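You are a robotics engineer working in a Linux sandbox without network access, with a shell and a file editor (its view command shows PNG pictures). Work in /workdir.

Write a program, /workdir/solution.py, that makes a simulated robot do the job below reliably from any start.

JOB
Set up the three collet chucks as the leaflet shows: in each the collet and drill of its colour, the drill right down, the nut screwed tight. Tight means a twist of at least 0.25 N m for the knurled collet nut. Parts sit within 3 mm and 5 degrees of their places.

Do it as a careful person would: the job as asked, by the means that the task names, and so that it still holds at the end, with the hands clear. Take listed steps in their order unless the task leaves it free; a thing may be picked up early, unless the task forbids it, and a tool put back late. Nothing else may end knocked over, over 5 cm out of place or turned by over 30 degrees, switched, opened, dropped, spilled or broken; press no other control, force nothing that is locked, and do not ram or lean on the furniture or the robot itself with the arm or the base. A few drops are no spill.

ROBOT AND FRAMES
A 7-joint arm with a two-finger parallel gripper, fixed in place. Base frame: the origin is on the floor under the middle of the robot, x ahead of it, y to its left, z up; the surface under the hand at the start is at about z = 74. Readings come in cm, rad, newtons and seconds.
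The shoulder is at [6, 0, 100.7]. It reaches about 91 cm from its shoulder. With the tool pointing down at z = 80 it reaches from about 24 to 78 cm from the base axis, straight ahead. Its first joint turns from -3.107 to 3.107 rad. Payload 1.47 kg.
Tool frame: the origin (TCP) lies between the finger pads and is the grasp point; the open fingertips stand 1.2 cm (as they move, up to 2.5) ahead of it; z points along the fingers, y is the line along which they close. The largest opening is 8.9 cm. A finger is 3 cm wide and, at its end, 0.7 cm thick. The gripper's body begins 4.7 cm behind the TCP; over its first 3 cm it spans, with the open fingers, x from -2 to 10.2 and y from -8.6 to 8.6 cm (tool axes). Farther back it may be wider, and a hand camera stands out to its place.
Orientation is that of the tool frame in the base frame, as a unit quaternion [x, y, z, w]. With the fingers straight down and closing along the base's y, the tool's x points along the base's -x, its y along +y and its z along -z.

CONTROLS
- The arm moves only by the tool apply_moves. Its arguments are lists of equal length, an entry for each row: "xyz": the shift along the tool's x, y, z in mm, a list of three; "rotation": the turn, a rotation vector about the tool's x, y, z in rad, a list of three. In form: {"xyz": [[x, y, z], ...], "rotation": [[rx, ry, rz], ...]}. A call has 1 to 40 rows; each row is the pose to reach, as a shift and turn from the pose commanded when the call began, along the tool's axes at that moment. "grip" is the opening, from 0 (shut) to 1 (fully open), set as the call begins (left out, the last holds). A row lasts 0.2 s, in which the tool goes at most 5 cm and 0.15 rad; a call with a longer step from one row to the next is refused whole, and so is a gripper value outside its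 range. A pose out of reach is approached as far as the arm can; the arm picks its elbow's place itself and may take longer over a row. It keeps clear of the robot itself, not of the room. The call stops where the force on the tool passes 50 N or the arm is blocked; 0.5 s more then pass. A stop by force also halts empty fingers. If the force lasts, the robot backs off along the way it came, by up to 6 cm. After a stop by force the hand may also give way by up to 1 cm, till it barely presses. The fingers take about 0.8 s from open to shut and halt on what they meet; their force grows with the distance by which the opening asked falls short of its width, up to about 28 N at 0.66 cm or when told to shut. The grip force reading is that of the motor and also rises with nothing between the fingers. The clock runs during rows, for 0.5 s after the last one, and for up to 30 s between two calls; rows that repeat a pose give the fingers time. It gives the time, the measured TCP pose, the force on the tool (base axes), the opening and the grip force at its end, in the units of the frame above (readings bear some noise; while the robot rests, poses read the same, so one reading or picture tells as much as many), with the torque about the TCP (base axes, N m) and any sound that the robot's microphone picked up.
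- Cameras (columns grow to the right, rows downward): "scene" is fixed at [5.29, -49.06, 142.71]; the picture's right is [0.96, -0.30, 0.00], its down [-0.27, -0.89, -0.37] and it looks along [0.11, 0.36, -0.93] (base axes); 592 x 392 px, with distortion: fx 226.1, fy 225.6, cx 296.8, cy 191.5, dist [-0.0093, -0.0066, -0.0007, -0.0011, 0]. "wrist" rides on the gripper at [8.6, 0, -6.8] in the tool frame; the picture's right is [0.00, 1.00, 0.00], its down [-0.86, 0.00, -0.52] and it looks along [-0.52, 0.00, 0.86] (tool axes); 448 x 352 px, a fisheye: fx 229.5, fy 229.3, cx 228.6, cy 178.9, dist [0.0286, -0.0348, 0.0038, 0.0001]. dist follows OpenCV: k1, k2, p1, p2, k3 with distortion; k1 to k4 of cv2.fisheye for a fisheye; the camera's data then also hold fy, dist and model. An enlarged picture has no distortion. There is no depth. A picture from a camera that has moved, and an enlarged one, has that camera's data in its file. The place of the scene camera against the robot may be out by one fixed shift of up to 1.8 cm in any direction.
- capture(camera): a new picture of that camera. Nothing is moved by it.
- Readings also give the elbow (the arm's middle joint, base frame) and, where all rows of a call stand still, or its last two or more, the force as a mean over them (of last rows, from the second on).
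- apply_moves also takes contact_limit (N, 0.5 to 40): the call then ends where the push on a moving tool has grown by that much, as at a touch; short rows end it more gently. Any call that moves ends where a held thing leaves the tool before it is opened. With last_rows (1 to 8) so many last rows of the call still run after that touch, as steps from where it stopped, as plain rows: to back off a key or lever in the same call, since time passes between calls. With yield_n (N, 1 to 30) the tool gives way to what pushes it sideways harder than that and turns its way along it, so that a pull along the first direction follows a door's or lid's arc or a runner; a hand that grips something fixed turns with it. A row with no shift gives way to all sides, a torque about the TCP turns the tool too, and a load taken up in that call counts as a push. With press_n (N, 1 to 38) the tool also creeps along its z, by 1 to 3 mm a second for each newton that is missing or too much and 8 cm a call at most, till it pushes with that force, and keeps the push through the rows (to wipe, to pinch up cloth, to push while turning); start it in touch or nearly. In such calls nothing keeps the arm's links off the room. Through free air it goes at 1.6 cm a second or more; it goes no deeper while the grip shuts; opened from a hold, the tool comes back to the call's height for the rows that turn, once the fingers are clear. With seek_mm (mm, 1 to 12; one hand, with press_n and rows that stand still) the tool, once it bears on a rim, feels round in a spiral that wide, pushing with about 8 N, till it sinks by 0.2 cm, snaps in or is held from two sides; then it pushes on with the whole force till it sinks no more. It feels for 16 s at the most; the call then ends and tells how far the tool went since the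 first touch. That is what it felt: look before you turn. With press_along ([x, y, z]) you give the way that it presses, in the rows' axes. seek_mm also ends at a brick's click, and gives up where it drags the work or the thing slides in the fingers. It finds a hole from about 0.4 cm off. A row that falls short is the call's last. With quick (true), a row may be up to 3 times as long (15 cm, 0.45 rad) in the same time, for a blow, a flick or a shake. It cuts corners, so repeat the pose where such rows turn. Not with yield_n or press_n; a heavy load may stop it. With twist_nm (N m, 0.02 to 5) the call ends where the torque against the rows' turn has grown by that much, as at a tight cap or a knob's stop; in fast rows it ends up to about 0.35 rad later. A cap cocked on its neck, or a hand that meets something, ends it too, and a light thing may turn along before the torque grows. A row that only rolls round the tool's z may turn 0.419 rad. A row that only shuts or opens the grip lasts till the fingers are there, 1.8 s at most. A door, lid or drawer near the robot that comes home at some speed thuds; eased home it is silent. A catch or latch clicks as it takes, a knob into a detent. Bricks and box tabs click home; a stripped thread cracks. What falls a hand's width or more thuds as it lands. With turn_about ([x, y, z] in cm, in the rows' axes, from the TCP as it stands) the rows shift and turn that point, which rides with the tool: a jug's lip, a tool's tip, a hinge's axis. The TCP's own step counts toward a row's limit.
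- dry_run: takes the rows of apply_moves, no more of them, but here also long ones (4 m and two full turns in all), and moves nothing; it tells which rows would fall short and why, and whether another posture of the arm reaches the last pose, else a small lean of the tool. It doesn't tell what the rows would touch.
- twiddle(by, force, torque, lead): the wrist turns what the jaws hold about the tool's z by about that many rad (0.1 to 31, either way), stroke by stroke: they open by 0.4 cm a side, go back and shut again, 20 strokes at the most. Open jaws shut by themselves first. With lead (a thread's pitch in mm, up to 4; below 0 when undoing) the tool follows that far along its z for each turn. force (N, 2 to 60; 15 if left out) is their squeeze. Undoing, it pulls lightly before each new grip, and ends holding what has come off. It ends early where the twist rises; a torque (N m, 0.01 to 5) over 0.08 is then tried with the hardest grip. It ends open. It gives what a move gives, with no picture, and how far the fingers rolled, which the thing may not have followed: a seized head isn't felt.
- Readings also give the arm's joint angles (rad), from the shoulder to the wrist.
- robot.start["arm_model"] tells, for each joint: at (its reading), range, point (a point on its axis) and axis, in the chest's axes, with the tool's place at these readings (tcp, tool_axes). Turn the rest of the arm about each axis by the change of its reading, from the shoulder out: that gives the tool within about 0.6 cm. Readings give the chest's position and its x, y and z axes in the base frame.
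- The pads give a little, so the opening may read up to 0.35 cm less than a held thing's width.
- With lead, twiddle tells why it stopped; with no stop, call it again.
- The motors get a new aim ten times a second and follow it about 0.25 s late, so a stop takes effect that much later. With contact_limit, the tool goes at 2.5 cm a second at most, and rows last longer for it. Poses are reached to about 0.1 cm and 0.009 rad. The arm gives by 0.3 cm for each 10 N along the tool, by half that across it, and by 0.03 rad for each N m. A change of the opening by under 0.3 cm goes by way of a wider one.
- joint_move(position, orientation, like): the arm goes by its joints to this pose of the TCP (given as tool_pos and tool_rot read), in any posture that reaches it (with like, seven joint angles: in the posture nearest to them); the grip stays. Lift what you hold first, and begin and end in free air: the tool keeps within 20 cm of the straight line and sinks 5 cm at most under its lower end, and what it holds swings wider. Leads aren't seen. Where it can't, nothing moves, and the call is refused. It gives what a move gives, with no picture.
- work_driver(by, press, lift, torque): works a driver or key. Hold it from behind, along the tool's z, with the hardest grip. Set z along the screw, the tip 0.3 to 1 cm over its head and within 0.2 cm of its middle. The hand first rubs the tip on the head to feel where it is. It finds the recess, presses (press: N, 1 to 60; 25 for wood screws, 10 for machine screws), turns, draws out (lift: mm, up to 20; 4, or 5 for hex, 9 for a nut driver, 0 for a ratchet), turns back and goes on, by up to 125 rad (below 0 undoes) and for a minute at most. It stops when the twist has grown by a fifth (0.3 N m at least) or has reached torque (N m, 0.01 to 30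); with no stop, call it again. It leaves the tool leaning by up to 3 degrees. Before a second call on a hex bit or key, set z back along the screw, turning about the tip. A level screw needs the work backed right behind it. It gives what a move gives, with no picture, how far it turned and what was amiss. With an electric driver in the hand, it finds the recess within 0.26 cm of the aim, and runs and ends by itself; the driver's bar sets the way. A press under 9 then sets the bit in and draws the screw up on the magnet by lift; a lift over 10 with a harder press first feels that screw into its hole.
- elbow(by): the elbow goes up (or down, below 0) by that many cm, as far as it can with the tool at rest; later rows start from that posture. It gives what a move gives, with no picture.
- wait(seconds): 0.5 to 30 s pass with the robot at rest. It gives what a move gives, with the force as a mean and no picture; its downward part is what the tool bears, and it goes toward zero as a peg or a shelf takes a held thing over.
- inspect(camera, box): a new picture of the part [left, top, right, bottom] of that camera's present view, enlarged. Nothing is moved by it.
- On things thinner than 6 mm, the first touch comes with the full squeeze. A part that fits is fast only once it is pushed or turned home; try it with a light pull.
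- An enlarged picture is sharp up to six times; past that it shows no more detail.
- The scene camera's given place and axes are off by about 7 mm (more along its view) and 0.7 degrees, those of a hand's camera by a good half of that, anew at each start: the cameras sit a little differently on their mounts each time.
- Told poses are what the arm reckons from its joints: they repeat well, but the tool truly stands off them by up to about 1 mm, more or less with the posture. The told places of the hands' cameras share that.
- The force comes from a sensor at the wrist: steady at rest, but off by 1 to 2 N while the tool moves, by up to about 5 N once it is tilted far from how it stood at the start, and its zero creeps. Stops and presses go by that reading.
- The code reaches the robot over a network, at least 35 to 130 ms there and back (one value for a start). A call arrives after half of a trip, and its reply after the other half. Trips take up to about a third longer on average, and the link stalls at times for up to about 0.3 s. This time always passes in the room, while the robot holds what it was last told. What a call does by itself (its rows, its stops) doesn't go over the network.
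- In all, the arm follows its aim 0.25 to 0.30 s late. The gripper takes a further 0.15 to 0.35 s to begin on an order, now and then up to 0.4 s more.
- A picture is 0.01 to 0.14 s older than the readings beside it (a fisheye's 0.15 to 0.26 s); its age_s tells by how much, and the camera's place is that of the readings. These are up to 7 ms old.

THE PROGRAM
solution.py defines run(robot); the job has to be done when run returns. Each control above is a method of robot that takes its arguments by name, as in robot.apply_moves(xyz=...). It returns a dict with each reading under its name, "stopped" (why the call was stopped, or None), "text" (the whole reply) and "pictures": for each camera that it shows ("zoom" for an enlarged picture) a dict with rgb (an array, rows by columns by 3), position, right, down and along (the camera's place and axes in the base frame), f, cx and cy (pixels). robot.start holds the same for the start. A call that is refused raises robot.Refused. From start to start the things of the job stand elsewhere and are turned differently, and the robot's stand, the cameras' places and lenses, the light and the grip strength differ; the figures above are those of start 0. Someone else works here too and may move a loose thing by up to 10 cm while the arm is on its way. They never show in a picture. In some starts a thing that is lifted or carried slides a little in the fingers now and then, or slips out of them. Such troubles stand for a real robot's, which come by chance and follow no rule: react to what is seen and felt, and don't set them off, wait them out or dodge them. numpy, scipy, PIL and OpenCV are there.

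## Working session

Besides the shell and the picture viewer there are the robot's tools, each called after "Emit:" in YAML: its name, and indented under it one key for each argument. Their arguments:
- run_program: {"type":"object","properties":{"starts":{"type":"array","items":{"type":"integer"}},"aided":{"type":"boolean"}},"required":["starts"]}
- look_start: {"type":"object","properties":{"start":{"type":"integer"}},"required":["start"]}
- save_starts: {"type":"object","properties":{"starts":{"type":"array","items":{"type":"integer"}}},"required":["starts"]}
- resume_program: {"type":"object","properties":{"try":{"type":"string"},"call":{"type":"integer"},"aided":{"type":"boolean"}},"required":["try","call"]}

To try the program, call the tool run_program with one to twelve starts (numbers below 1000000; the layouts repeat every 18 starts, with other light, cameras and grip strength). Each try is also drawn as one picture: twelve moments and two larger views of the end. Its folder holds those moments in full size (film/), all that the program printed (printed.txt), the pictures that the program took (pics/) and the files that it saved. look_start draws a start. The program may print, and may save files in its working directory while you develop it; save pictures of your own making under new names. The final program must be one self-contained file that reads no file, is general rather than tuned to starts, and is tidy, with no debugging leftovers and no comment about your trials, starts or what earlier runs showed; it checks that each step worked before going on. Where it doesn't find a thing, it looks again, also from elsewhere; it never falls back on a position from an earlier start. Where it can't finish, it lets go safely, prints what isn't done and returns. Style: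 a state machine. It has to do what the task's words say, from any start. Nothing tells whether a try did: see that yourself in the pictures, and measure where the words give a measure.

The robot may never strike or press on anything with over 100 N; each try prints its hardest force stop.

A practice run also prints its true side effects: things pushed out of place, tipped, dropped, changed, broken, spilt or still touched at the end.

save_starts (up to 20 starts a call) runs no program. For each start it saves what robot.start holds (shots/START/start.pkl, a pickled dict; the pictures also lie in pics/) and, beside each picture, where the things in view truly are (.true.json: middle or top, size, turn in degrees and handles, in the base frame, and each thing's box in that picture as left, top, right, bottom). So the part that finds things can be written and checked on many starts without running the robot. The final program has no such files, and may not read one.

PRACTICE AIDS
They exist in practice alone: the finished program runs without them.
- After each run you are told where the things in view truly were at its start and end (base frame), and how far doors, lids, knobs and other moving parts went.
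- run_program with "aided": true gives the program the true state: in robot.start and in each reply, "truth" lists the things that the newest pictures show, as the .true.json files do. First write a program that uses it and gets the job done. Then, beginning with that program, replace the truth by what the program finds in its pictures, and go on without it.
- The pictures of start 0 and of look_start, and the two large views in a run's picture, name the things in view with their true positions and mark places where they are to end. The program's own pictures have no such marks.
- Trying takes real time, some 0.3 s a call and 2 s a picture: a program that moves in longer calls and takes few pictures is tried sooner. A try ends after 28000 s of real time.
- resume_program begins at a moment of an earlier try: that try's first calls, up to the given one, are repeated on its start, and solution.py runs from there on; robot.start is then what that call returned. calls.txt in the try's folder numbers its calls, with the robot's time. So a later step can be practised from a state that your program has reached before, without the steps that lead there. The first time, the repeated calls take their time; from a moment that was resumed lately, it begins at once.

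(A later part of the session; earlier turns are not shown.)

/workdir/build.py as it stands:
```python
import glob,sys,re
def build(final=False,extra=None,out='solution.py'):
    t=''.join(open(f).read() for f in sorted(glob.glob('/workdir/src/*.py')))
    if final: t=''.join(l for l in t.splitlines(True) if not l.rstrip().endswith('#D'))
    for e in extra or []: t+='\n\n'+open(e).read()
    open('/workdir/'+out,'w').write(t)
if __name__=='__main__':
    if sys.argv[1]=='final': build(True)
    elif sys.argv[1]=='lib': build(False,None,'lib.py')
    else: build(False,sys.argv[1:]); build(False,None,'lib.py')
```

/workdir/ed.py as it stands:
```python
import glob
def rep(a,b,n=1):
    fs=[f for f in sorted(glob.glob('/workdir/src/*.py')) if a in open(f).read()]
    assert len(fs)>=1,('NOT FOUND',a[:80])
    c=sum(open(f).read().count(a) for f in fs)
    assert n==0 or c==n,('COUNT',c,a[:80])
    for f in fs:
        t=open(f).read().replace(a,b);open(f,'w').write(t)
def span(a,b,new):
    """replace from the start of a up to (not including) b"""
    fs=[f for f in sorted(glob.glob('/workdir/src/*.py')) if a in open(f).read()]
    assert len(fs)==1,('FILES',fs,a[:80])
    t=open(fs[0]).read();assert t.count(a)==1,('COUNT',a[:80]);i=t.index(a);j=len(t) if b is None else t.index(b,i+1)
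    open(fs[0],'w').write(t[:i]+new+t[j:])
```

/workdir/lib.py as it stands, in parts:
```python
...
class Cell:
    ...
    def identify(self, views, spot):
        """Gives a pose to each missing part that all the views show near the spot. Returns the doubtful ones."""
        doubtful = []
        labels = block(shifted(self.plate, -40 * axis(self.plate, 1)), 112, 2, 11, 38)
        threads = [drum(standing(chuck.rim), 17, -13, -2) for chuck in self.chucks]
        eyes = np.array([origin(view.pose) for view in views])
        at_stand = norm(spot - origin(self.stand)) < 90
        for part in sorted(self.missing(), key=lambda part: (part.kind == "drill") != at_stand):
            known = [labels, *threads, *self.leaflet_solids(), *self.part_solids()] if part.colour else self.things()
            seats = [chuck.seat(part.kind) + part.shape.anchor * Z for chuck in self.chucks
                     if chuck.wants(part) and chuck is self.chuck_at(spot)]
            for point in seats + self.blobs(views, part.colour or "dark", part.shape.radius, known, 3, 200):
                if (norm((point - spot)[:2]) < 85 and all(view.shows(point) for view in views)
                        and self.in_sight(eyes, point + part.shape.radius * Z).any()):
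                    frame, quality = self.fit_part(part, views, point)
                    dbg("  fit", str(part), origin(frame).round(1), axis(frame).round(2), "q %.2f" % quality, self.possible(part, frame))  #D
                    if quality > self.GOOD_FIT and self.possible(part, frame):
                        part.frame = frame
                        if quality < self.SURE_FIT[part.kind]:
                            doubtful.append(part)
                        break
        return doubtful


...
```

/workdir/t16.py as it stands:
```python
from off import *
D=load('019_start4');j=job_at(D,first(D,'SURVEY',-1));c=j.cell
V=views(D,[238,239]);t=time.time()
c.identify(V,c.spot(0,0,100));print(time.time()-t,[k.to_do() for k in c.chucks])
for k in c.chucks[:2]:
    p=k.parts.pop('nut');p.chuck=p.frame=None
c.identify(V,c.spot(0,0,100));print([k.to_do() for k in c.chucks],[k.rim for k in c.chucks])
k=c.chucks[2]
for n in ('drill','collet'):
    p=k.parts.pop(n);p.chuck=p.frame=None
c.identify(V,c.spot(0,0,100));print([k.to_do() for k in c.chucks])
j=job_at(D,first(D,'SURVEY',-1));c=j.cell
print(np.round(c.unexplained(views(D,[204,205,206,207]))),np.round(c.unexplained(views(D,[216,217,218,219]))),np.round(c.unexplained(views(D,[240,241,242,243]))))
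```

Emit:
run_program:
  starts: [2,6,10,11,12,13]
  aided: true

```text
start 2: the program ran to its end; ended at 62 s after 48 calls; force stops 0; side effects: none; picture: runs/025_start2/film.png
truly, at the start (base frame, cm): red-banded collet middle [39.3, -18.7, 76.0], turned -141.0 degrees; red-banded drill middle [14.8, -81.6, 79.3], turned -106.0 degrees; yellow-banded collet middle [56.2, -23.2, 76.0], turned 65.0 degrees; yellow-banded drill middle [17.8, -71.0, 79.9], turned -106.0 degrees; blue-banded collet middle [25.1, -28.9, 76.0], turned -133.0 degrees; blue-banded drill middle [16.3, -76.3, 80.4], turned -106.0 degrees; knurled collet nut middle [47.9, -37.7, 75.4], turned -165.0 degrees; knurled collet nut middle [54.6, -30.9, 75.4], turned 103.0 degrees; knurled collet nut middle [70.0, -24.8, 75.4], turned 77.0 degrees
truly, at the end (base frame, cm): red-banded collet middle [39.3, -18.7, 76.0], turned -141.0 degrees; red-banded drill middle [14.8, -81.6, 79.3], turned -106.0 degrees; yellow-banded collet middle [56.2, -23.2, 76.0], turned 65.0 degrees; yellow-banded drill middle [17.8, -71.0, 79.9], turned -106.0 degrees; blue-banded collet middle [25.1, -28.9, 76.0], turned -133.0 degrees; blue-banded drill middle [16.3, -76.3, 80.4], turned -106.0 degrees; knurled collet nut middle [47.9, -37.7, 75.4], turned -165.0 degrees; knurled collet nut middle [54.6, -30.9, 75.4], turned 103.0 degrees; knurled collet nut middle [70.0, -24.8, 75.4], turned 77.0 degrees; drill stand middle [16.3, -76.3, 75.6], turned -106.0 degrees; leaflet middle [45.9, -73.8, 87.3], turned -136.0 degrees
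EXC TypeError("can't multiply sequence by non-int of type 'numpy.bool'")

start 6: the program ran to its end; ended at 51 s after 40 calls; force stops 0; side effects: none; picture: runs/025_start6/film.png
truly, at the start (base frame, cm): red-banded collet middle [52.7, -28.1, 76.0], turned -60.0 degrees; red-banded drill middle [11.2, -71.3, 79.3], turned -121.0 degrees; yellow-banded collet middle [49.8, -23.7, 76.0], turned -91.0 degrees; yellow-banded drill middle [16.9, -61.9, 79.9], turned -121.0 degrees; blue-banded collet middle [54.6, -35.8, 76.0], turned 60.0 degrees; blue-banded drill middle [14.0, -66.6, 80.4], turned -121.0 degrees; knurled collet nut middle [50.4, -43.7, 75.4], turned 67.0 degrees; knurled collet nut middle [61.1, -39.4, 75.4], turned -114.0 degrees; knurled collet nut middle [72.3, -36.9, 75.4], turned -133.0 degrees
truly, at the end (base frame, cm): red-banded drill middle [11.2, -71.3, 79.3], turned -121.0 degrees; yellow-banded drill middle [16.9, -61.9, 79.9], turned -121.0 degrees; blue-banded drill middle [14.0, -66.6, 80.4], turned -121.0 degrees; drill stand middle [14.0, -66.6, 75.6], turned -121.0 degrees
EXC TypeError("can't multiply sequence by non-int of type 'numpy.bool'")

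start 10: the program ran to its end; ended at 64 s after 48 calls; force stops 0; side effects: none; picture: runs/025_start10/film.png
truly, at the start (base frame, cm): red-banded collet middle [70.4, 6.1, 76.0], turned -42.0 degrees; red-banded drill middle [69.4, -48.7, 79.3], turned -77.0 degrees; yellow-banded collet middle [57.5, 25.6, 76.0], turned -89.0 degrees; yellow-banded drill middle [67.0, -38.0, 79.9], turned -77.0 degrees; blue-banded collet middle [49.1, -4.0, 76.0], turned 127.0 degrees; blue-banded drill middle [68.2, -43.4, 80.4], turned -77.0 degrees; knurled collet nut middle [72.1, -5.7, 75.4], turned 99.0 degrees; knurled collet nut middle [83.2, 2.7, 75.4], turned -90.0 degrees; knurled collet nut middle [70.6, 13.9, 75.4], turned -72.0 degrees
truly, at the end (base frame, cm): red-banded collet middle [70.4, 6.1, 76.0], turned -42.0 degrees; red-banded drill middle [69.4, -48.7, 79.3], turned -77.0 degrees; yellow-banded collet middle [57.5, 25.6, 76.0], turned -89.0 degrees; yellow-banded drill middle [67.0, -38.0, 79.9], turned -77.0 degrees; blue-banded collet middle [49.1, -4.0, 76.0], turned 127.0 degrees; blue-banded drill middle [68.2, -43.4, 80.4], turned -77.0 degrees; knurled collet nut middle [72.1, -5.7, 75.4], turned 99.0 degrees; knurled collet nut middle [83.2, 2.7, 75.4], turned -90.0 degrees; knurled collet nut middle [70.6, 13.9, 75.4], turned -72.0 degrees; drill stand middle [68.2, -43.3, 75.6], turned -77.0 degrees; leaflet middle [94.2, -30.5, 87.3], turned -83.0 degrees
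EXC TypeError("can't multiply sequence by non-int of type 'numpy.bool'")

start 11: the program ran to its end; ended at 61 s after 48 calls; force stops 0; side effects: none; picture: runs/025_start11/film.png
truly, at the start (base frame, cm): red-banded collet middle [57.8, -33.8, 76.0], turned 8.0 degrees; red-banded drill middle [12.7, -78.1, 79.3], turned -117.0 degrees; yellow-banded collet middle [56.9, -18.8, 76.0], turned 41.0 degrees; yellow-banded drill middle [17.8, -68.4, 79.9], turned -117.0 degrees; blue-banded collet middle [43.8, -28.2, 76.0], turned 39.0 degrees; blue-banded drill middle [15.2, -73.3, 80.4], turned -117.0 degrees; knurled collet nut middle [55.7, -40.4, 75.4], turned -59.0 degrees; knurled collet nut middle [69.2, -41.0, 75.4], turned 16.0 degrees; knurled collet nut middle [67.0, -32.5, 75.4], turned -153.0 degrees
truly, at the end (base frame, cm): red-banded collet middle [57.8, -33.8, 76.0], turned 8.0 degrees; red-banded drill middle [12.7, -78.1, 79.3], turned -117.0 degrees; yellow-banded collet middle [56.9, -18.8, 76.0], turned 41.0 degrees; yellow-banded drill middle [17.8, -68.4, 79.9], turned -117.0 degrees; blue-banded collet middle [43.8, -28.2, 76.0], turned 39.0 degrees; blue-banded drill middle [15.2, -73.3, 80.4], turned -117.0 degrees; knurled collet nut middle [55.7, -40.4, 75.4], turned -59.0 degrees; knurled collet nut middle [69.2, -41.0, 75.4], turned 16.0 degrees; knurled collet nut middle [67.0, -32.5, 75.4], turned -153.0 degrees; drill stand middle [15.2, -73.3, 75.6], turned -117.0 degrees
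EXC TypeError("can't multiply sequence by non-int of type 'numpy.bool'")

start 12: the program ran to its end; ended at 54 s after 46 calls; force stops 0; side effects: none; picture: runs/025_start12/film.png
truly, at the start (base frame, cm): red-banded collet middle [43.1, -24.1, 76.0], turned -57.0 degrees; red-banded drill middle [0.3, -79.5, 79.3], turned -106.0 degrees; yellow-banded collet middle [52.6, -23.5, 76.0], turned 105.0 degrees; yellow-banded drill middle [3.3, -68.9, 79.9], turned -106.0 degrees; blue-banded collet middle [50.5, -43.3, 76.0], turned 112.0 degrees; blue-banded drill middle [1.8, -74.2, 80.4], turned -106.0 degrees; knurled collet nut middle [43.4, -57.9, 75.4], turned 163.0 degrees; knurled collet nut middle [58.4, -45.3, 75.4], turned 177.0 degrees; knurled collet nut middle [66.0, -36.2, 75.4], turned -149.0 degrees
truly, at the end (base frame, cm): red-banded collet middle [43.1, -24.1, 76.0], turned -57.0 degrees; red-banded drill middle [0.3, -79.5, 79.3], turned -106.0 degrees; yellow-banded collet middle [52.6, -23.5, 76.0], turned 105.0 degrees; yellow-banded drill middle [3.3, -68.9, 79.9], turned -106.0 degrees; blue-banded collet middle [50.5, -43.3, 76.0], turned 112.0 degrees; blue-banded drill middle [1.8, -74.2, 80.4], turned -106.0 degrees; knurled collet nut middle [43.4, -57.9, 75.4], turned 163.0 degrees; knurled collet nut middle [58.4, -45.3, 75.4], turned 177.0 degrees; knurled collet nut middle [66.0, -36.2, 75.4], turned -149.0 degrees; drill stand middle [1.8, -74.2, 75.6], turned -106.0 degrees
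EXC TypeError("can't multiply sequence by non-int of type 'numpy.bool'")

start 13: the program ran to its end; ended at 59 s after 48 calls; force stops 0; side effects: none; picture: runs/025_start13/film.png
truly, at the start (base frame, cm): red-banded collet middle [55.3, 21.1, 76.0], turned 33.0 degrees; red-banded drill middle [54.9, -45.1, 79.3], turned -127.0 degrees; yellow-banded collet middle [49.6, 33.6, 76.0], turned 162.0 degrees; yellow-banded drill middle [61.6, -36.3, 79.9], turned -127.0 degrees; blue-banded collet middle [41.9, 4.6, 76.0], turned 101.0 degrees; blue-banded drill middle [58.2, -40.7, 80.4], turned -127.0 degrees; knurled collet nut middle [70.8, -3.2, 75.4], turned -24.0 degrees; knurled collet nut middle [73.7, 4.6, 75.4], turned -51.0 degrees; knurled collet nut middle [75.0, 26.7, 75.4], turned -95.0 degrees; drill stand middle [58.2, -40.7, 75.6], turned -127.0 degrees
truly, at the end (base frame, cm): red-banded collet middle [55.3, 21.1, 76.0], turned 33.0 degrees; red-banded drill middle [54.9, -45.1, 79.3], turned -127.0 degrees; yellow-banded collet middle [49.6, 33.6, 76.0], turned 162.0 degrees; yellow-banded drill middle [61.6, -36.3, 79.9], turned -127.0 degrees; blue-banded collet middle [41.9, 4.6, 76.0], turned 101.0 degrees; blue-banded drill middle [58.2, -40.7, 80.4], turned -127.0 degrees; knurled collet nut middle [70.8, -3.2, 75.4], turned -24.0 degrees; knurled collet nut middle [73.7, 4.6, 75.4], turned -51.0 degrees; knurled collet nut middle [75.0, 26.7, 75.4], turned -95.0 degrees; drill stand middle [58.2, -40.7, 75.6], turned -127.0 degrees
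EXC TypeError("can't multiply sequence by non-int of type 'numpy.bool'")
```

```bash
cd /workdir && python3 - <<'E'
from ed import *
rep('''                        doubtful += [part] * (quality < self.SURE_FIT[part.kind])
''','''                        if quality < self.SURE_FIT[part.kind]:
                            doubtful.append(part)
''')
E
python3 build.py dev.py drop.py && python3 t16.py | tail -3
```

```text
  fit nut [ 297.4 -566.1  830.1] [-0.02  0.01  1.  ] q 0.93 False
[['nut', 'tightening'], ['nut', 'tightening'], ['collet', 'drill', 'nut', 'tightening']]
[] [] []
```

Emit:
run_program:
  starts: [2,6,10,11,12,13]
  aided: true

```text
start 2: the program ran to its end; ended at 933 s after 620 calls; force stops 0; side effects: none; picture: runs/026_start2/film.png
truly, at the start (base frame, cm): red-banded collet middle [39.3, -18.7, 76.0], turned -141.0 degrees; red-banded drill middle [14.8, -81.6, 79.3], turned -106.0 degrees; yellow-banded collet middle [56.2, -23.2, 76.0], turned 65.0 degrees; yellow-banded drill middle [17.8, -71.0, 79.9], turned -106.0 degrees; blue-banded collet middle [25.1, -28.9, 76.0], turned -133.0 degrees; blue-banded drill middle [16.3, -76.3, 80.4], turned -106.0 degrees; knurled collet nut middle [47.9, -37.7, 75.4], turned -165.0 degrees; knurled collet nut middle [54.6, -30.9, 75.4], turned 103.0 degrees; knurled collet nut middle [70.0, -24.8, 75.4], turned 77.0 degrees
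truly, at the end (base frame, cm): red-banded collet middle [39.2, -48.0, 84.7], turned -151.0 degrees; red-banded drill middle [14.8, -81.6, 79.3], turned -106.0 degrees; yellow-banded drill middle [33.2, -53.1, 86.5], turned -161.0 degrees; blue-banded collet middle [27.8, -58.6, 83.2], turned 105.0 degrees; blue-banded drill middle [27.8, -58.6, 87.0], turned -7.0 degrees; knurled collet nut middle [33.2, -53.0, 84.8], turned 161.0 degrees; knurled collet nut middle [27.7, -58.5, 84.8], turned 73.0 degrees; knurled collet nut middle [70.0, -24.8, 75.4], turned 77.0 degrees; leaflet middle [45.9, -73.8, 87.3], turned -136.0 degrees
Not done at the red chuck: collet, drill, nut, tightening. The part can't be found.

start 6: the program ran to its end; ended at 1081 s after 692 calls; force stops 0; side effects: collet red on the floor; collet blue on the floor; picture: runs/026_start6/film.png
truly, at the start (base frame, cm): red-banded collet middle [52.7, -28.1, 76.0], turned -60.0 degrees; red-banded drill middle [11.2, -71.3, 79.3], turned -121.0 degrees; yellow-banded collet middle [49.8, -23.7, 76.0], turned -91.0 degrees; yellow-banded drill middle [16.9, -61.9, 79.9], turned -121.0 degrees; blue-banded collet middle [54.6, -35.8, 76.0], turned 60.0 degrees; blue-banded drill middle [14.0, -66.6, 80.4], turned -121.0 degrees; knurled collet nut middle [50.4, -43.7, 75.4], turned 67.0 degrees; knurled collet nut middle [61.1, -39.4, 75.4], turned -114.0 degrees; knurled collet nut middle [72.3, -36.9, 75.4], turned -133.0 degrees
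truly, at the end (base frame, cm): red-banded drill middle [11.2, -71.3, 79.3], turned -121.0 degrees; yellow-banded collet middle [22.0, -46.5, 75.3], turned 17.0 degrees; yellow-banded drill middle [16.9, -61.9, 79.9], turned -121.0 degrees; blue-banded drill middle [14.0, -66.6, 80.4], turned -121.0 degrees; knurled collet nut middle [50.4, -43.7, 75.4], turned 67.0 degrees; knurled collet nut middle [61.1, -39.4, 75.4], turned -114.0 degrees; knurled collet nut middle [72.3, -36.9, 75.4], turned -133.0 degrees; drill stand middle [14.0, -66.6, 75.6], turned -121.0 degrees
Not done at the red chuck: collet, drill, nut, tightening. The part can't be found.
Not done at the yellow chuck: collet, drill, nut, tightening. Every attempt failed.
Not done at the blue chuck: collet, drill, nut, tightening. The part can't be found.

start 10: the program ran to its end; ended at 1332 s after 876 calls; force stops 1, the hardest at 50 N; side effects: none; picture: runs/026_start10/film.png
truly, at the start (base frame, cm): red-banded collet middle [70.4, 6.1, 76.0], turned -42.0 degrees; red-banded drill middle [69.4, -48.7, 79.3], turned -77.0 degrees; yellow-banded collet middle [57.5, 25.6, 76.0], turned -89.0 degrees; yellow-banded drill middle [67.0, -38.0, 79.9], turned -77.0 degrees; blue-banded collet middle [49.1, -4.0, 76.0], turned 127.0 degrees; blue-banded drill middle [68.2, -43.4, 80.4], turned -77.0 degrees; knurled collet nut middle [72.1, -5.7, 75.4], turned 99.0 degrees; knurled collet nut middle [83.2, 2.7, 75.4], turned -90.0 degrees; knurled collet nut middle [70.6, 13.9, 75.4], turned -72.0 degrees
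truly, at the end (base frame, cm): red-banded collet middle [61.0, -11.2, 83.2], turned -15.0 degrees; red-banded drill middle [61.0, -11.2, 85.9], turned -9.0 degrees; yellow-banded collet middle [61.0, -19.1, 83.2], turned -115.0 degrees; yellow-banded drill middle [61.0, -19.1, 86.5], turned 117.0 degrees; blue-banded collet middle [61.0, -26.8, 83.2], turned -157.0 degrees; blue-banded drill middle [60.9, -26.9, 87.0], turned 165.0 degrees; knurled collet nut middle [96.3, 1.6, 75.4], turned -154.0 degrees; knurled collet nut middle [61.0, -11.2, 84.8], turned -147.0 degrees; knurled collet nut middle [61.0, -19.1, 84.8], turned -40.0 degrees; drill stand middle [68.1, -43.5, 75.6], turned -77.0 degrees
Not done at the blue chuck: nut, tightening. The part can't be found.

start 11: the program ran to its end; ended at 1293 s after 689 calls; force stops 0; side effects: none; picture: runs/026_start11/film.png
truly, at the start (base frame, cm): red-banded collet middle [57.8, -33.8, 76.0], turned 8.0 degrees; red-banded drill middle [12.7, -78.1, 79.3], turned -117.0 degrees; yellow-banded collet middle [56.9, -18.8, 76.0], turned 41.0 degrees; yellow-banded drill middle [17.8, -68.4, 79.9], turned -117.0 degrees; blue-banded collet middle [43.8, -28.2, 76.0], turned 39.0 degrees; blue-banded drill middle [15.2, -73.3, 80.4], turned -117.0 degrees; knurled collet nut middle [55.7, -40.4, 75.4], turned -59.0 degrees; knurled collet nut middle [69.2, -41.0, 75.4], turned 16.0 degrees; knurled collet nut middle [67.0, -32.5, 75.4], turned -153.0 degrees
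truly, at the end (base frame, cm): red-banded collet middle [9.9, -50.9, 75.3], turned 4.0 degrees; red-banded drill middle [12.7, -78.1, 79.3], turned -118.0 degrees; yellow-banded collet middle [36.8, -49.5, 83.2], turned -134.0 degrees; yellow-banded drill middle [36.7, -49.5, 86.5], turned -67.0 degrees; blue-banded collet middle [21.3, -39.6, 75.3], turned -159.0 degrees; blue-banded drill middle [15.3, -73.3, 80.4], turned -118.0 degrees; knurled collet nut middle [36.8, -49.5, 84.8], turned -67.0 degrees; knurled collet nut middle [69.2, -41.0, 75.4], turned 16.0 degrees; knurled collet nut middle [67.0, -32.5, 75.4], turned -153.0 degrees
Not done at the red chuck: collet, drill, nut, tightening. Every attempt failed.
Not done at the blue chuck: collet, drill, nut, tightening. Every attempt failed.

start 12: the program ran to its end; ended at 1617 s after 1076 calls; force stops 0; side effects: drill yellow is still touched; picture: runs/026_start12/film.png
truly, at the start (base frame, cm): red-banded collet middle [43.1, -24.1, 76.0], turned -57.0 degrees; red-banded drill middle [0.3, -79.5, 79.3], turned -106.0 degrees; yellow-banded collet middle [52.6, -23.5, 76.0], turned 105.0 degrees; yellow-banded drill middle [3.3, -68.9, 79.9], turned -106.0 degrees; blue-banded collet middle [50.5, -43.3, 76.0], turned 112.0 degrees; blue-banded drill middle [1.8, -74.2, 80.4], turned -106.0 degrees; knurled collet nut middle [43.4, -57.9, 75.4], turned 163.0 degrees; knurled collet nut middle [58.4, -45.3, 75.4], turned 177.0 degrees; knurled collet nut middle [66.0, -36.2, 75.4], turned -149.0 degrees
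truly, at the end (base frame, cm): red-banded drill middle [0.3, -79.4, 79.3], turned -105.0 degrees; yellow-banded collet middle [29.7, -56.6, 83.2], turned 123.0 degrees; blue-banded collet middle [8.4, -52.4, 75.3], turned -177.0 degrees; blue-banded drill middle [1.8, -74.1, 80.4], turned -105.0 degrees; knurled collet nut middle [43.4, -57.9, 75.4], turned 163.0 degrees; knurled collet nut middle [58.4, -45.3, 75.4], turned 177.0 degrees; knurled collet nut middle [66.0, -36.2, 75.4], turned -149.0 degrees
Not done at the red chuck: collet, drill, nut, tightening. The part can't be found.
Not done at the yellow chuck: drill, nut, tightening. The part can't be found.
Not done at the blue chuck: collet, drill, nut, tightening. Every attempt failed.

start 13: the program ran to its end; ended at 1293 s after 964 calls; force stops 0; side effects: drill blue on the floor; picture: runs/026_start13/film.png
truly, at the start (base frame, cm): red-banded collet middle [55.3, 21.1, 76.0], turned 33.0 degrees; red-banded drill middle [54.9, -45.1, 79.3], turned -127.0 degrees; yellow-banded collet middle [49.6, 33.6, 76.0], turned 162.0 degrees; yellow-banded drill middle [61.6, -36.3, 79.9], turned -127.0 degrees; blue-banded collet middle [41.9, 4.6, 76.0], turned 101.0 degrees; blue-banded drill middle [58.2, -40.7, 80.4], turned -127.0 degrees; knurled collet nut middle [70.8, -3.2, 75.4], turned -24.0 degrees; knurled collet nut middle [73.7, 4.6, 75.4], turned -51.0 degrees; knurled collet nut middle [75.0, 26.7, 75.4], turned -95.0 degrees; drill stand middle [58.2, -40.7, 75.6], turned -127.0 degrees
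truly, at the end (base frame, cm): red-banded collet middle [61.0, -1.3, 83.2], turned 154.0 degrees; red-banded drill middle [47.4, -4.7, 74.4], turned 21.0 degrees; yellow-banded collet middle [61.0, -9.0, 83.2], turned -74.0 degrees; yellow-banded drill middle [61.0, -9.0, 86.5], turned -68.0 degrees; blue-banded collet middle [61.0, -16.8, 83.2], turned -62.0 degrees; knurled collet nut middle [67.9, -22.3, 76.3], turned -139.0 degrees; knurled collet nut middle [61.0, -9.0, 84.8], turned -63.0 degrees; knurled collet nut middle [75.0, 26.7, 75.4], turned -95.0 degrees
Not done at the red chuck: drill, nut, tightening. The hand can't get at the part.
Not done at the blue chuck: drill, nut, tightening. The part can't be found.
```

```bash
cd /workdir && ls && ls runs | tail -20 && wc -l src/*.py && cat src/60_job.py
```

```text
base.py
build.py
chk.py
chucks_rough.pkl
dev.py
dev_collect.py
drop.py
e1.py
e2.py
e3.py
e4.py
e5.py
e6.py
e7.py
e8.py
ed.py
ev.sh
fix34.npy
g1.py
g2.py
g3.py
g4.py
geo.py
h1.py
lib.py
lm.py
mont.py
off.py
pics
pv.py
res.py
runs
sh.sh
shots
solution.py
src
src_v1
start0
t1.py
t10.py
t11.py
t12.py
t13.py
t14.py
t15.py
t16.py
t17.py
t18.py
t19.py
t2.py
t20.py
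t3.py
t4.py
t5.py
t6.py
t7.py
t8.py
t9.py
tri.py
v1.py
v2.py
x1.py
022_start9
023_start9
024_start0
024_start16
024_start3
024_start4
024_start5
024_start9
025_start10
025_start11
025_start12
025_start13
025_start2
025_start6
026_start10
026_start11
026_start12
026_start13
026_start2
026_start6
  146 src/00_head.py
   72 src/10_chain.py
   51 src/12_hand.py
  170 src/20_view.py
  113 src/25_arm.py
  181 src/30_shapes.py
  122 src/40_world.py
  352 src/45_find.py
  290 src/50_plan.py
  437 src/60_job.py
 1934 total


# ---------------------------------------------------------------- the job

class State(Enum):
    FIND_PLATE, MAP, CALIBRATE, SURVEY, CHOOSE, GRASP, CARRY, PLACE, CHECK, TIGHTEN, FINISH, DONE = range(12)


class Job:
    """The state machine. Each state is the method of the same name, and returns the next state."""

    SNUG_TWIST, LEAST_TWIST, AIMED_TWIST = 0.12, 0.27, 0.35     # N m
    SHORT_STEPS = 15        # in which a snug nut has to come tight
    ATTEMPTS = {"collet": 12, "drill": 12, "nut": 12, "tightening": 4, "search": 3, "planning": 4}
    CARRY_PACE = 32.0

    def __init__(self, robot):
        self.robot, self.arm = robot, Arm(robot)
        self.eyes = Eyes(robot, self.arm)
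        self.cell = self.planner = self.plan = self.chuck = None
        self.map_views, self.placings, self.search_slant = [], 0, 0.4

    def run(self, state=State.FIND_PLATE):
        try:
            while state is not State.DONE:
                dbg(state.name, self.plan.part if self.plan and state.value > 4 else "")  #D
                state = getattr(self, state.name.lower())()
        except (GiveUp, self.robot.Refused) as reason:
            print(f"Stopped: {reason}")
            if self.arm.shut:
                self.let_go()
        self.report()

    def report(self):
        chucks = self.cell.chucks if self.cell else []
        for chuck in chucks:
            if chuck.to_do():
                print(f"Not done at the {chuck.colour} chuck: {', '.join(chuck.to_do())}. {chuck.fault or ''}")
        if not chucks:
            print("Not done: none of the three chucks is set up.")
        elif all(chuck.tight for chuck in chucks):
            print("All three chucks are set up and tight.")

    # ---- getting about

    def travel(self, goal, opening=FULL_OPENING):
        """Takes the empty hand to the goal by a free way. False if there is none or it didn't arrive."""
        arm = self.arm
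        if self.planner.effort(arm.aim, goal) < 1e-6:
            return abs(arm.opening - opening) < 3 or arm.grip(opening)
        way = self.planner.route(arm.joints, arm.aim, goal, opening)
        return way is not None and arm.move(*way[0], opening=opening) and norm(origin(arm.hand) - origin(goal)) < 4

    def look_at(self, points, earlier=(), without=None, **options):
        """Brings the camera to where it sees the points. False if it can't be."""
        self.untwist()
        return any(self.travel(hand) for hand in self.planner.viewpoints(points, earlier, without, **options)[:12])

    def go_home(self):
        """Goes up in front of the plate and brings the elbow back over the arm."""
        arm = self.arm
        home = self.planner.home(np.clip(to_coords(arm.aim)[5], -2.6, 2.6))
        if self.travel(home) and np.abs(arm.chain.upright(home) - arm.joints).max() > 0.3:
            arm.unwind(home)

    def untwist(self):
        """The told poses are truest in postures like those of the calibration."""
        if abs(self.arm.joints[2]) > 0.8 or abs(self.arm.joints[4]) > 1.6:
            self.go_home()

    # ---- getting to know the bench

    def find_plate(self):
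        arm, eyes = self.arm, self.eyes
        under = arm.chain.shoulder * [1, 1, 0] + BENCH_HEIGHT * Z
        for swing in (0.5, -1.0, 1.5, None):
            plate, fit = find_fixture(PLATE_MARKS, [eyes.overview(), eyes.wide()], under, 900)
            if fit > 0.5:
                self.cell = Cell(plate, arm.chain.shoulder)
                self.planner = Planner(arm, eyes, self.cell)
                home = self.planner.home(-np.copysign(2.6, arm.joints[6]), height=360)
                if not arm.unwind(home):
                    arm.move(home)
                return State.MAP
            if swing:
                arm.move(swung(arm.aim, swing, origin(arm.aim)))
        raise GiveUp("the plate with the chucks isn't to be seen")

    def map(self):
        arm, eyes, cell = self.arm, self.eyes, self.cell
        side = np.sign(to_coords(arm.aim)[5])
        self.map_views = [eyes.wide()]
        eyes.tone = self.map_views[0].tone
        for along, yaw in ((-140, 2.6), (140, 2.0), (60, 1.2), (-60, 0.4), (0, -1.2)):
            arm.move(self.planner.home(side * yaw, along))
            self.map_views.append(eyes.wide())
            if len(self.map_views) > 2:
                plate, fit = find_fixture(PLATE_MARKS, self.map_views, origin(cell.plate), 100)
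                cell.set_plate(plate)
                if fit > 0.5 and cell.map_furniture(self.map_views):
                    return State.CALIBRATE
        raise GiveUp("the bench, the leaflet and the drill stand can't all be made out")

    def calibrate(self):
        """Sights the chucks from many sides, which gives both their places and how the camera sits."""
        eyes, cell = self.eyes, self.cell
        side, sightings, reach = np.sign(to_coords(self.arm.aim)[5]), [], 15
        for yaw, tilt, slant, distance in ((2.7, 0, 0.4, 220), (1.6, 0.5, 0.15, 200), (1.57, 0, 0.5, 170),
                                           (1.0, -0.4, 0.1, 200), (0, 0, 0.3, 280), (0, 0.5, 0.3, 170),
                                           (-1.0, -0.4, 0.1, 200), (-1.57, 0, 0.5, 170), (-1.6, 0.5, 0.15, 200),
                                           (-2.7, 0, 0.3, 300)):
            rims = rims_of(cell.plate)
            axes = hand_axes(bearing(rims[1]) + side * yaw, tilt)
            sight = np.array([-np.sin(slant), 0, np.cos(slant)])
            hands = pose(axes, rims[1] - (origin(eyes.on_hand) + times(distance + np.arange(0, 121, 30), sight)) @ axes.T)
            hands = hands[np.isfinite(self.planner.strain(hands)) & (self.planner.room(hands, FULL_OPENING) > 14)
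                          & (hands[:, 2, 3] > cell.level + 165)]
            if len(hands) and self.travel(hands[0]):
                view = eyes.close_up(rims, 30 + reach)
                sightings += [(view, *sight) for sight in sight_rims(view, cell.plate, reach)]
                if len(sightings) >= 6:
                    eyes.mount, cell.plate, miss = calibrate(sightings, cell.plate)
                    reach = 9
        if len(sightings) < 10 or miss > 1.0:
            raise GiveUp("the chucks can't be located well enough")
        dbg("cal", len(sightings), "%.2f" % miss, origin(cell.plate).round(1), origin(eyes.mount).round(1))  #D
        for view in self.map_views:
            view.remount(eyes.mount)
        cell.bench = None
        if not (cell.map_furniture(self.map_views) and cell.read_labels(self.map_views)):
            raise GiveUp("the chucks' labels can't be read")
        return State.SURVEY

    # ---- finding the parts

    def confirm(self, part, earlier=(), **options):
        """Looks whether the part is where it is thought to be; if not, it counts as missing."""
        views = list(earlier)
        for _ in range(2):
            if self.look_at(self.cell.showing(part), views, part):
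                views.append(self.eyes.close_up(self.cell.showing(part), part.shape.radius + 15))
                frame, quality = self.cell.follow_part(part, views[-1:], **options)
                dbg("  confirm", str(part), (origin(frame) - origin(part.frame)).round(1), "q %.2f" % quality)  #D
                if quality > Cell.GOOD_FIT:
                    part.frame = frame
                    return True
        part.frame = None
        return False

    def examine(self, spot, extent=np.zeros((1, 3))):
        """Looks closely, from two sides, for missing parts round the spot."""
        views = []
        dbg("  examine", spot.round())  #D
        for _ in range(2):
            if self.look_at(spot + extent, views):
                views.append(self.eyes.close_up(spot + extent, 70 if len(extent) == 1 else 50))
        for part in self.cell.identify(views, spot) if views else ():
            self.confirm(part, views)
        self.cell.take_stock()

    def search_stand(self):
        cell = self.cell
        if self.plan and self.look_at(origin(cell.stand)[None], ideal=0.3):
            cell.find_stand([self.eyes.wide()], origin(cell.stand), 140)
        self.examine(origin(cell.stand) + 65 * Z, times([-55, 0, 55], axis(cell.stand, 0)))

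    def search_spots(self, spots):
        for spot in spots:
            if self.cell.missing():
                self.examine(spot)

    def search_bench(self, places):
        """Takes wide pictures of places, given along and behind the plate, and examines what they show."""
        cell, views, tried = self.cell, [], []
        for along, back in places:
            if self.look_at(cell.spot(along, back, 0)[None], views[-1:], ideal=self.search_slant):
                views.append(self.eyes.wide())
        while views and cell.missing() and len(tried) < 10:
            spots = [spot for spot in cell.unexplained(views) if all(norm(spot - old) > 45 for old in tried)]
            if not spots:
                break
            tried.append(spots[0])
            self.examine(spots[0])

    def survey(self):
        """Checks on the known loose parts, then seeks the missing ones, in the likeliest places first."""
        cell = self.cell
        for part in cell.loose():
            if part.frame is not None:
                self.confirm(part)
        chucks = sorted(cell.chucks, key=lambda chuck: chuck is not self.chuck)
        searches = [lambda: self.search_bench([(200, -50), (0, -80), (-280, -30), (-200, 80)]),
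                    lambda: self.search_spots([chuck.rim + 10 * Z for chuck in chucks]),
                    lambda: self.search_bench([(-420, -200), (0, -260), (380, -160), (300, 130), (0, 100)]),
                    lambda: self.search_spots(carry(cell.plate, sheet([-125, 0, 125], [-55, 55], [15])))]
        searches.insert(0 if any(part.kind == "drill" for part in cell.missing()) else 3, self.search_stand)
        for search in searches:
            if cell.missing():
                search()
        self.search_slant = self.search_slant + 0.2 if cell.missing() and self.search_slant < 0.7 else 0.4
        return State.CHOOSE

    # ---- putting the parts in

    def choose(self):
        """Picks the next step in the leaflet's order and plans it."""
        cell = self.cell
        steps = [(step, chuck) for step in ("tightening", *KINDS) for chuck in cell.chucks
                 if chuck.to_do()[:1] == [step] and not chuck.fault]
        if not steps:
            return State.FINISH
        step, chuck = steps[0]
        self.chuck = chuck
        parts = [part for part in cell.loose() if part.kind == step and part.colour in (None, chuck.colour)
                 and part.frame is not None]
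        self.untwist()
        if step == "tightening":
            return State.TIGHTEN if self.may_try(step) else State.CHOOSE
        if not parts:
            return State.SURVEY if self.may_try("search") else State.CHOOSE
        if not self.may_try(step):
            return State.CHOOSE
        for part in sorted(parts, key=lambda part: norm(part.middle() - chuck.rim) - 300 * part.frame[2, 2]):
            plan = (self.planner.transfer(part, [standing(chuck.seat(step))], chuck)
                    or self.planner.transfer(part, self.planner.parking(part, part.middle())))
            if plan:
                self.plan = plan
                return State.GRASP
        dbg("  NO PLAN")  #D
        self.go_home()
        if not self.may_try("planning"):
            return State.CHOOSE
        for part in parts:
            part.frame = None
        return State.SURVEY

    def may_try(self, step):
        """Counts an attempt. After too many, the chuck is left as it is."""
        self.chuck.attempts[step] += 1
        if self.chuck.attempts[step] > self.ATTEMPTS[step]:
            self.chuck.fault = {"search": "The part can't be found.",
                                "planning": "The hand can't get at the part."}.get(step, "Every attempt failed.")
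        return not self.chuck.fault

    def holding(self, part):
        return abs(self.arm.opening - 2 * part.shape.radius + 0.8) < 3.0

    def withdraw(self, rise):
        """Opens the fingers and rises clear."""
        arm = self.arm
        if arm.shut:
            arm.grip(max(self.plan.opening, arm.opening + 7))
        arm.move(shifted(arm.aim, rise * Z))

    def let_go(self):
        """Sets down whatever is still between the fingers, then withdraws."""
        arm, level = self.arm, self.cell.level
        if arm.gripping():
            arm.feel(shifted(arm.aim, (level - arm.aim[2, 3]) * Z))
        self.withdraw(max(20.0, level + 170 - arm.aim[2, 3]))

    def lost(self):
        """The part has left the hand, or isn't where the fingers sought it."""
        dbg("  LOST", round(self.arm.opening, 1), local(self.cell.plate, origin(self.arm.hand)).round())  #D
        self.plan.part.frame = None
        self.let_go()
        return State.SURVEY

    def grasp(self):
        """Comes over the part, sees that it is still there, goes down round it and grips."""
        arm, plan, part = self.arm, self.plan, self.plan.part
        if not self.travel(shifted(plan.pick, APPROACH * Z), plan.opening):
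            self.go_home()
            return State.CHOOSE
        view = self.eyes.close_up(self.cell.showing(part), part.shape.radius + 20)
        frame, quality = self.cell.follow_part(part, [view])
        dbg("  pregrasp", (origin(frame) - origin(part.frame)).round(1), "q %.2f" % quality)  #D
        pick = plan.pick
        if quality > Cell.GOOD_FIT - 0.1:
            pick = shifted(pick, (part.shape.placing(frame) - part.shape.placing(part.frame))[:3] * [1, 1, 0])
        elif not part.vouched:
            part.vouched = self.confirm(part)
            return State.CHOOSE if part.vouched else State.SURVEY
        part.vouched = False
        if not arm.feel(shifted(pick, 35 * Z), pick):
            if arm.hand[2, 3] > pick[2, 3] + 3:
                self.planner.shunned.append(pick)
                return self.lost()
            arm.move(shifted(arm.aim, 1.2 * Z), bound=True)
        arm.grip(0)
        dbg("  gripped", round(arm.opening, 1), arm.force, (origin(arm.hand) - origin(pick)).round(1))  #D
        if not self.holding(part):
            self.planner.shunned.append(pick)
            return self.lost()
        chuck = self.cell.chuck_at(origin(part.frame))
        if chuck and not arm.feel(shifted(arm.aim, 12 * Z), force=12.0) and self.holding(part):
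            return self.held_fast(chuck, pick)
        part.frame, self.placings = None, 0
        return State.CARRY

    def held_fast(self, chuck, pick):
        """A part that doesn't come up on a light pull is in its seat after all."""
        self.arm.move(pick, bound=True)
        self.withdraw(APPROACH)
        self.plan.part.frame = standing(chuck.seat(self.plan.part.kind))
        self.cell.take_stock()
        return State.CHOOSE

    def carry(self):
        if self.arm.move(*self.plan.route, pace=self.CARRY_PACE) and self.holding(self.plan.part):
            return State.PLACE
        return self.lost()

    def aim_part(self):
        """Sees how the part sits in the fingers and moves the plan's end to suit."""
        plan, shape = self.plan, self.plan.part.shape
        expected = np.linalg.inv(plan.grip)
        view = self.eyes.close_up(carry(self.arm.hand @ expected, times([0, shape.height], Z)), shape.radius + 14)
        view.ride()
        frame = sight_in_hand(shape, view, expected)
        dbg("  inhand", (origin(frame) - origin(expected)).round(1), (axis(frame) - axis(expected)).round(3), "q %.2f" % shape.quality([view], frame))  #D
        seat = plan.place @ expected
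        plan.grip = np.linalg.inv(pose(turn(np.cross(axis(expected), axis(frame))) @ expected[:3, :3], origin(frame)))
        plan.place = seat @ plan.grip

    def place(self):
        """Lowers the part till it bears, feels for the hole if it bears too soon, and lets go."""
        arm, plan, planner = self.arm, self.plan, self.planner
        self.aim_part()
        self.placings += 1
        if not self.holding(plan.part) or self.placings > 6:
            return self.lost()
        if not planner.holds_good(plan) or plan.chuck and self.placings > 4:
            other = self.placings <= 4 and planner.redirect(plan, [plan.target], plan.chuck)
            other = other or planner.redirect(plan, planner.parking(plan.part, origin(arm.hand)))
            dbg("  redirect", other and (other.chuck is not None, to_coords(other.place).round(2)))  #D
            if other:
                self.plan = other
                return State.CARRY
        arm.feel(shifted(plan.hover(), -5 * Z), shifted(plan.place, -3 * Z))
        dbg("  down", (origin(arm.hand) - origin(plan.place)).round(1), arm.force, round(arm.opening, 1))  #D
        if plan.chuck and arm.hand[2, 3] > plan.place[2, 3] + 2 and self.holding(plan.part):
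            arm.follow([arm.aim] * 2, press_n=10, seek_mm=5, press_along=(-arm.aim[2, :3]).tolist())
            dbg("  sought", (origin(arm.hand) - origin(plan.place)).round(1), arm.force, round(arm.opening, 1))  #D
        rise = plan.hover()[2, 3] - arm.aim[2, 3]
        if arm.hand[2, 3] > plan.place[2, 3] + 12 and self.holding(plan.part):
            arm.move(shifted(arm.aim, max(rise, 10) * Z), pace=self.CARRY_PACE)
            return State.PLACE
        self.withdraw(max(rise, 45))
        return State.CHECK

    def check(self):
        """Sees that the part is where it was put, and right down."""
        plan = self.plan
        plan.part.frame = plan.target
        if not self.confirm(plan.part, spread=(0.5, 0.5, 2.0) if plan.chuck else (3.0, 3.0, 0.3)):
            return State.SURVEY
        self.cell.take_stock()
        return State.CHOOSE

    # ---- screwing the nuts tight

    def twist(self):
        """The torque in N m that the hand feels about the chuck's axis."""
        return self.arm.torque[2] + np.cross(origin(self.arm.hand) - self.chuck.rim, self.arm.force)[2] / 1000

    def turning_on(self, twists):
        return len(twists) < self.SHORT_STEPS and max(twists, default=0) < self.AIMED_TWIST

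    def turn_nut(self, stroke, twists):
        """One stroke: in one go while the nut runs free, and step by step once it is snug.

        Each such step adds its reading to twists. False if the fingers don't find the nut."""
        arm, chuck = self.arm, self.chuck
        rows, zero, step = chuck.on_thread(stroke), self.twist(), 0
        arm.grip(0)
        found = self.holding(chuck.parts["nut"])
        if found and not twists:
            if not arm.follow(rows[1:], bound=True, twist_nm=0.2) or self.twist() - zero > self.SNUG_TWIST:
                twists.append(0.0)
            step = angle_between(rows, arm.hand).argmin()
        while found and twists and self.turning_on(twists) and step + 1 < len(rows):
            step += 1
            arm.follow([rows[step]], bound=True)
            twists.append(self.twist() - zero)
        if len(twists) > 4 and max(twists[-3:]) < self.SNUG_TWIST:
            twists.clear()
        chuck.turned += step * STROKE_STEP
        if twists and not chuck.run_down():
            self.planner.shunned.append(rows[step])
        dbg("  turned %.1f" % chuck.turned, arm.force, "%.2f" % zero, np.round(twists, 2), round(arm.opening, 1), (origin(arm.hand) - origin(rows[step])).round(1))  #D
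        arm.grip(NUT_OPENING)
        arm.follow(shifted(stroke[step::-1], (rows[step, 2, 3] - stroke[step, 2, 3]) * Z), bound=step < 3)
        dbg("  turned back", arm.force, (origin(arm.hand) - origin(chuck.on_thread(stroke)[0])).round(1))  #D
        return found

    def back_off(self, stroke):
        """Undoes a nut that has bound before it was down, so that it can find its thread anew."""
        arm, chuck = self.arm, self.chuck
        while chuck.turned > -0.5:
            chuck.turned -= (len(stroke) - 1) * STROKE_STEP
            arm.follow(chuck.on_thread(stroke))
            arm.grip(0)
            arm.follow(chuck.on_thread(stroke)[::-1], bound=True)
            arm.grip(NUT_OPENING)
        chuck.turned = 0.0

    def tighten(self):
        """Screws the nut down. It is tight if it has run the length of its thread and then bears enough twist."""
        arm, chuck, twists = self.arm, self.chuck, []
        stroke, clear = self.planner.stroke(chuck), chuck.mouth() - chuck.rim
        if stroke is None or not self.travel(shifted(stroke[0], clear), NUT_OPENING):
            self.go_home()
            return State.CHOOSE
        if not arm.feel(chuck.on_thread(stroke)[0]):
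            self.planner.shunned.append(stroke[0])
            arm.move(shifted(stroke[0], clear))
            return State.CHOOSE
        caught = True
        while caught and self.turning_on(twists):
            caught = self.turn_nut(stroke, twists) and chuck.turned < 1.8 * NUT_TRAVEL
        if caught and not chuck.run_down():
            self.back_off(stroke)
        chuck.tight = caught and chuck.run_down() and max(twists) > self.LEAST_TWIST
        arm.move(shifted(stroke[0], clear))
        if not caught:
            chuck.parts.pop("nut").chuck, chuck.turned = None, 0.0
            return State.SURVEY
        return State.CHOOSE

    def finish(self):
        self.go_home()
        return State.DONE


def run(robot):
    Job(robot).run()
```

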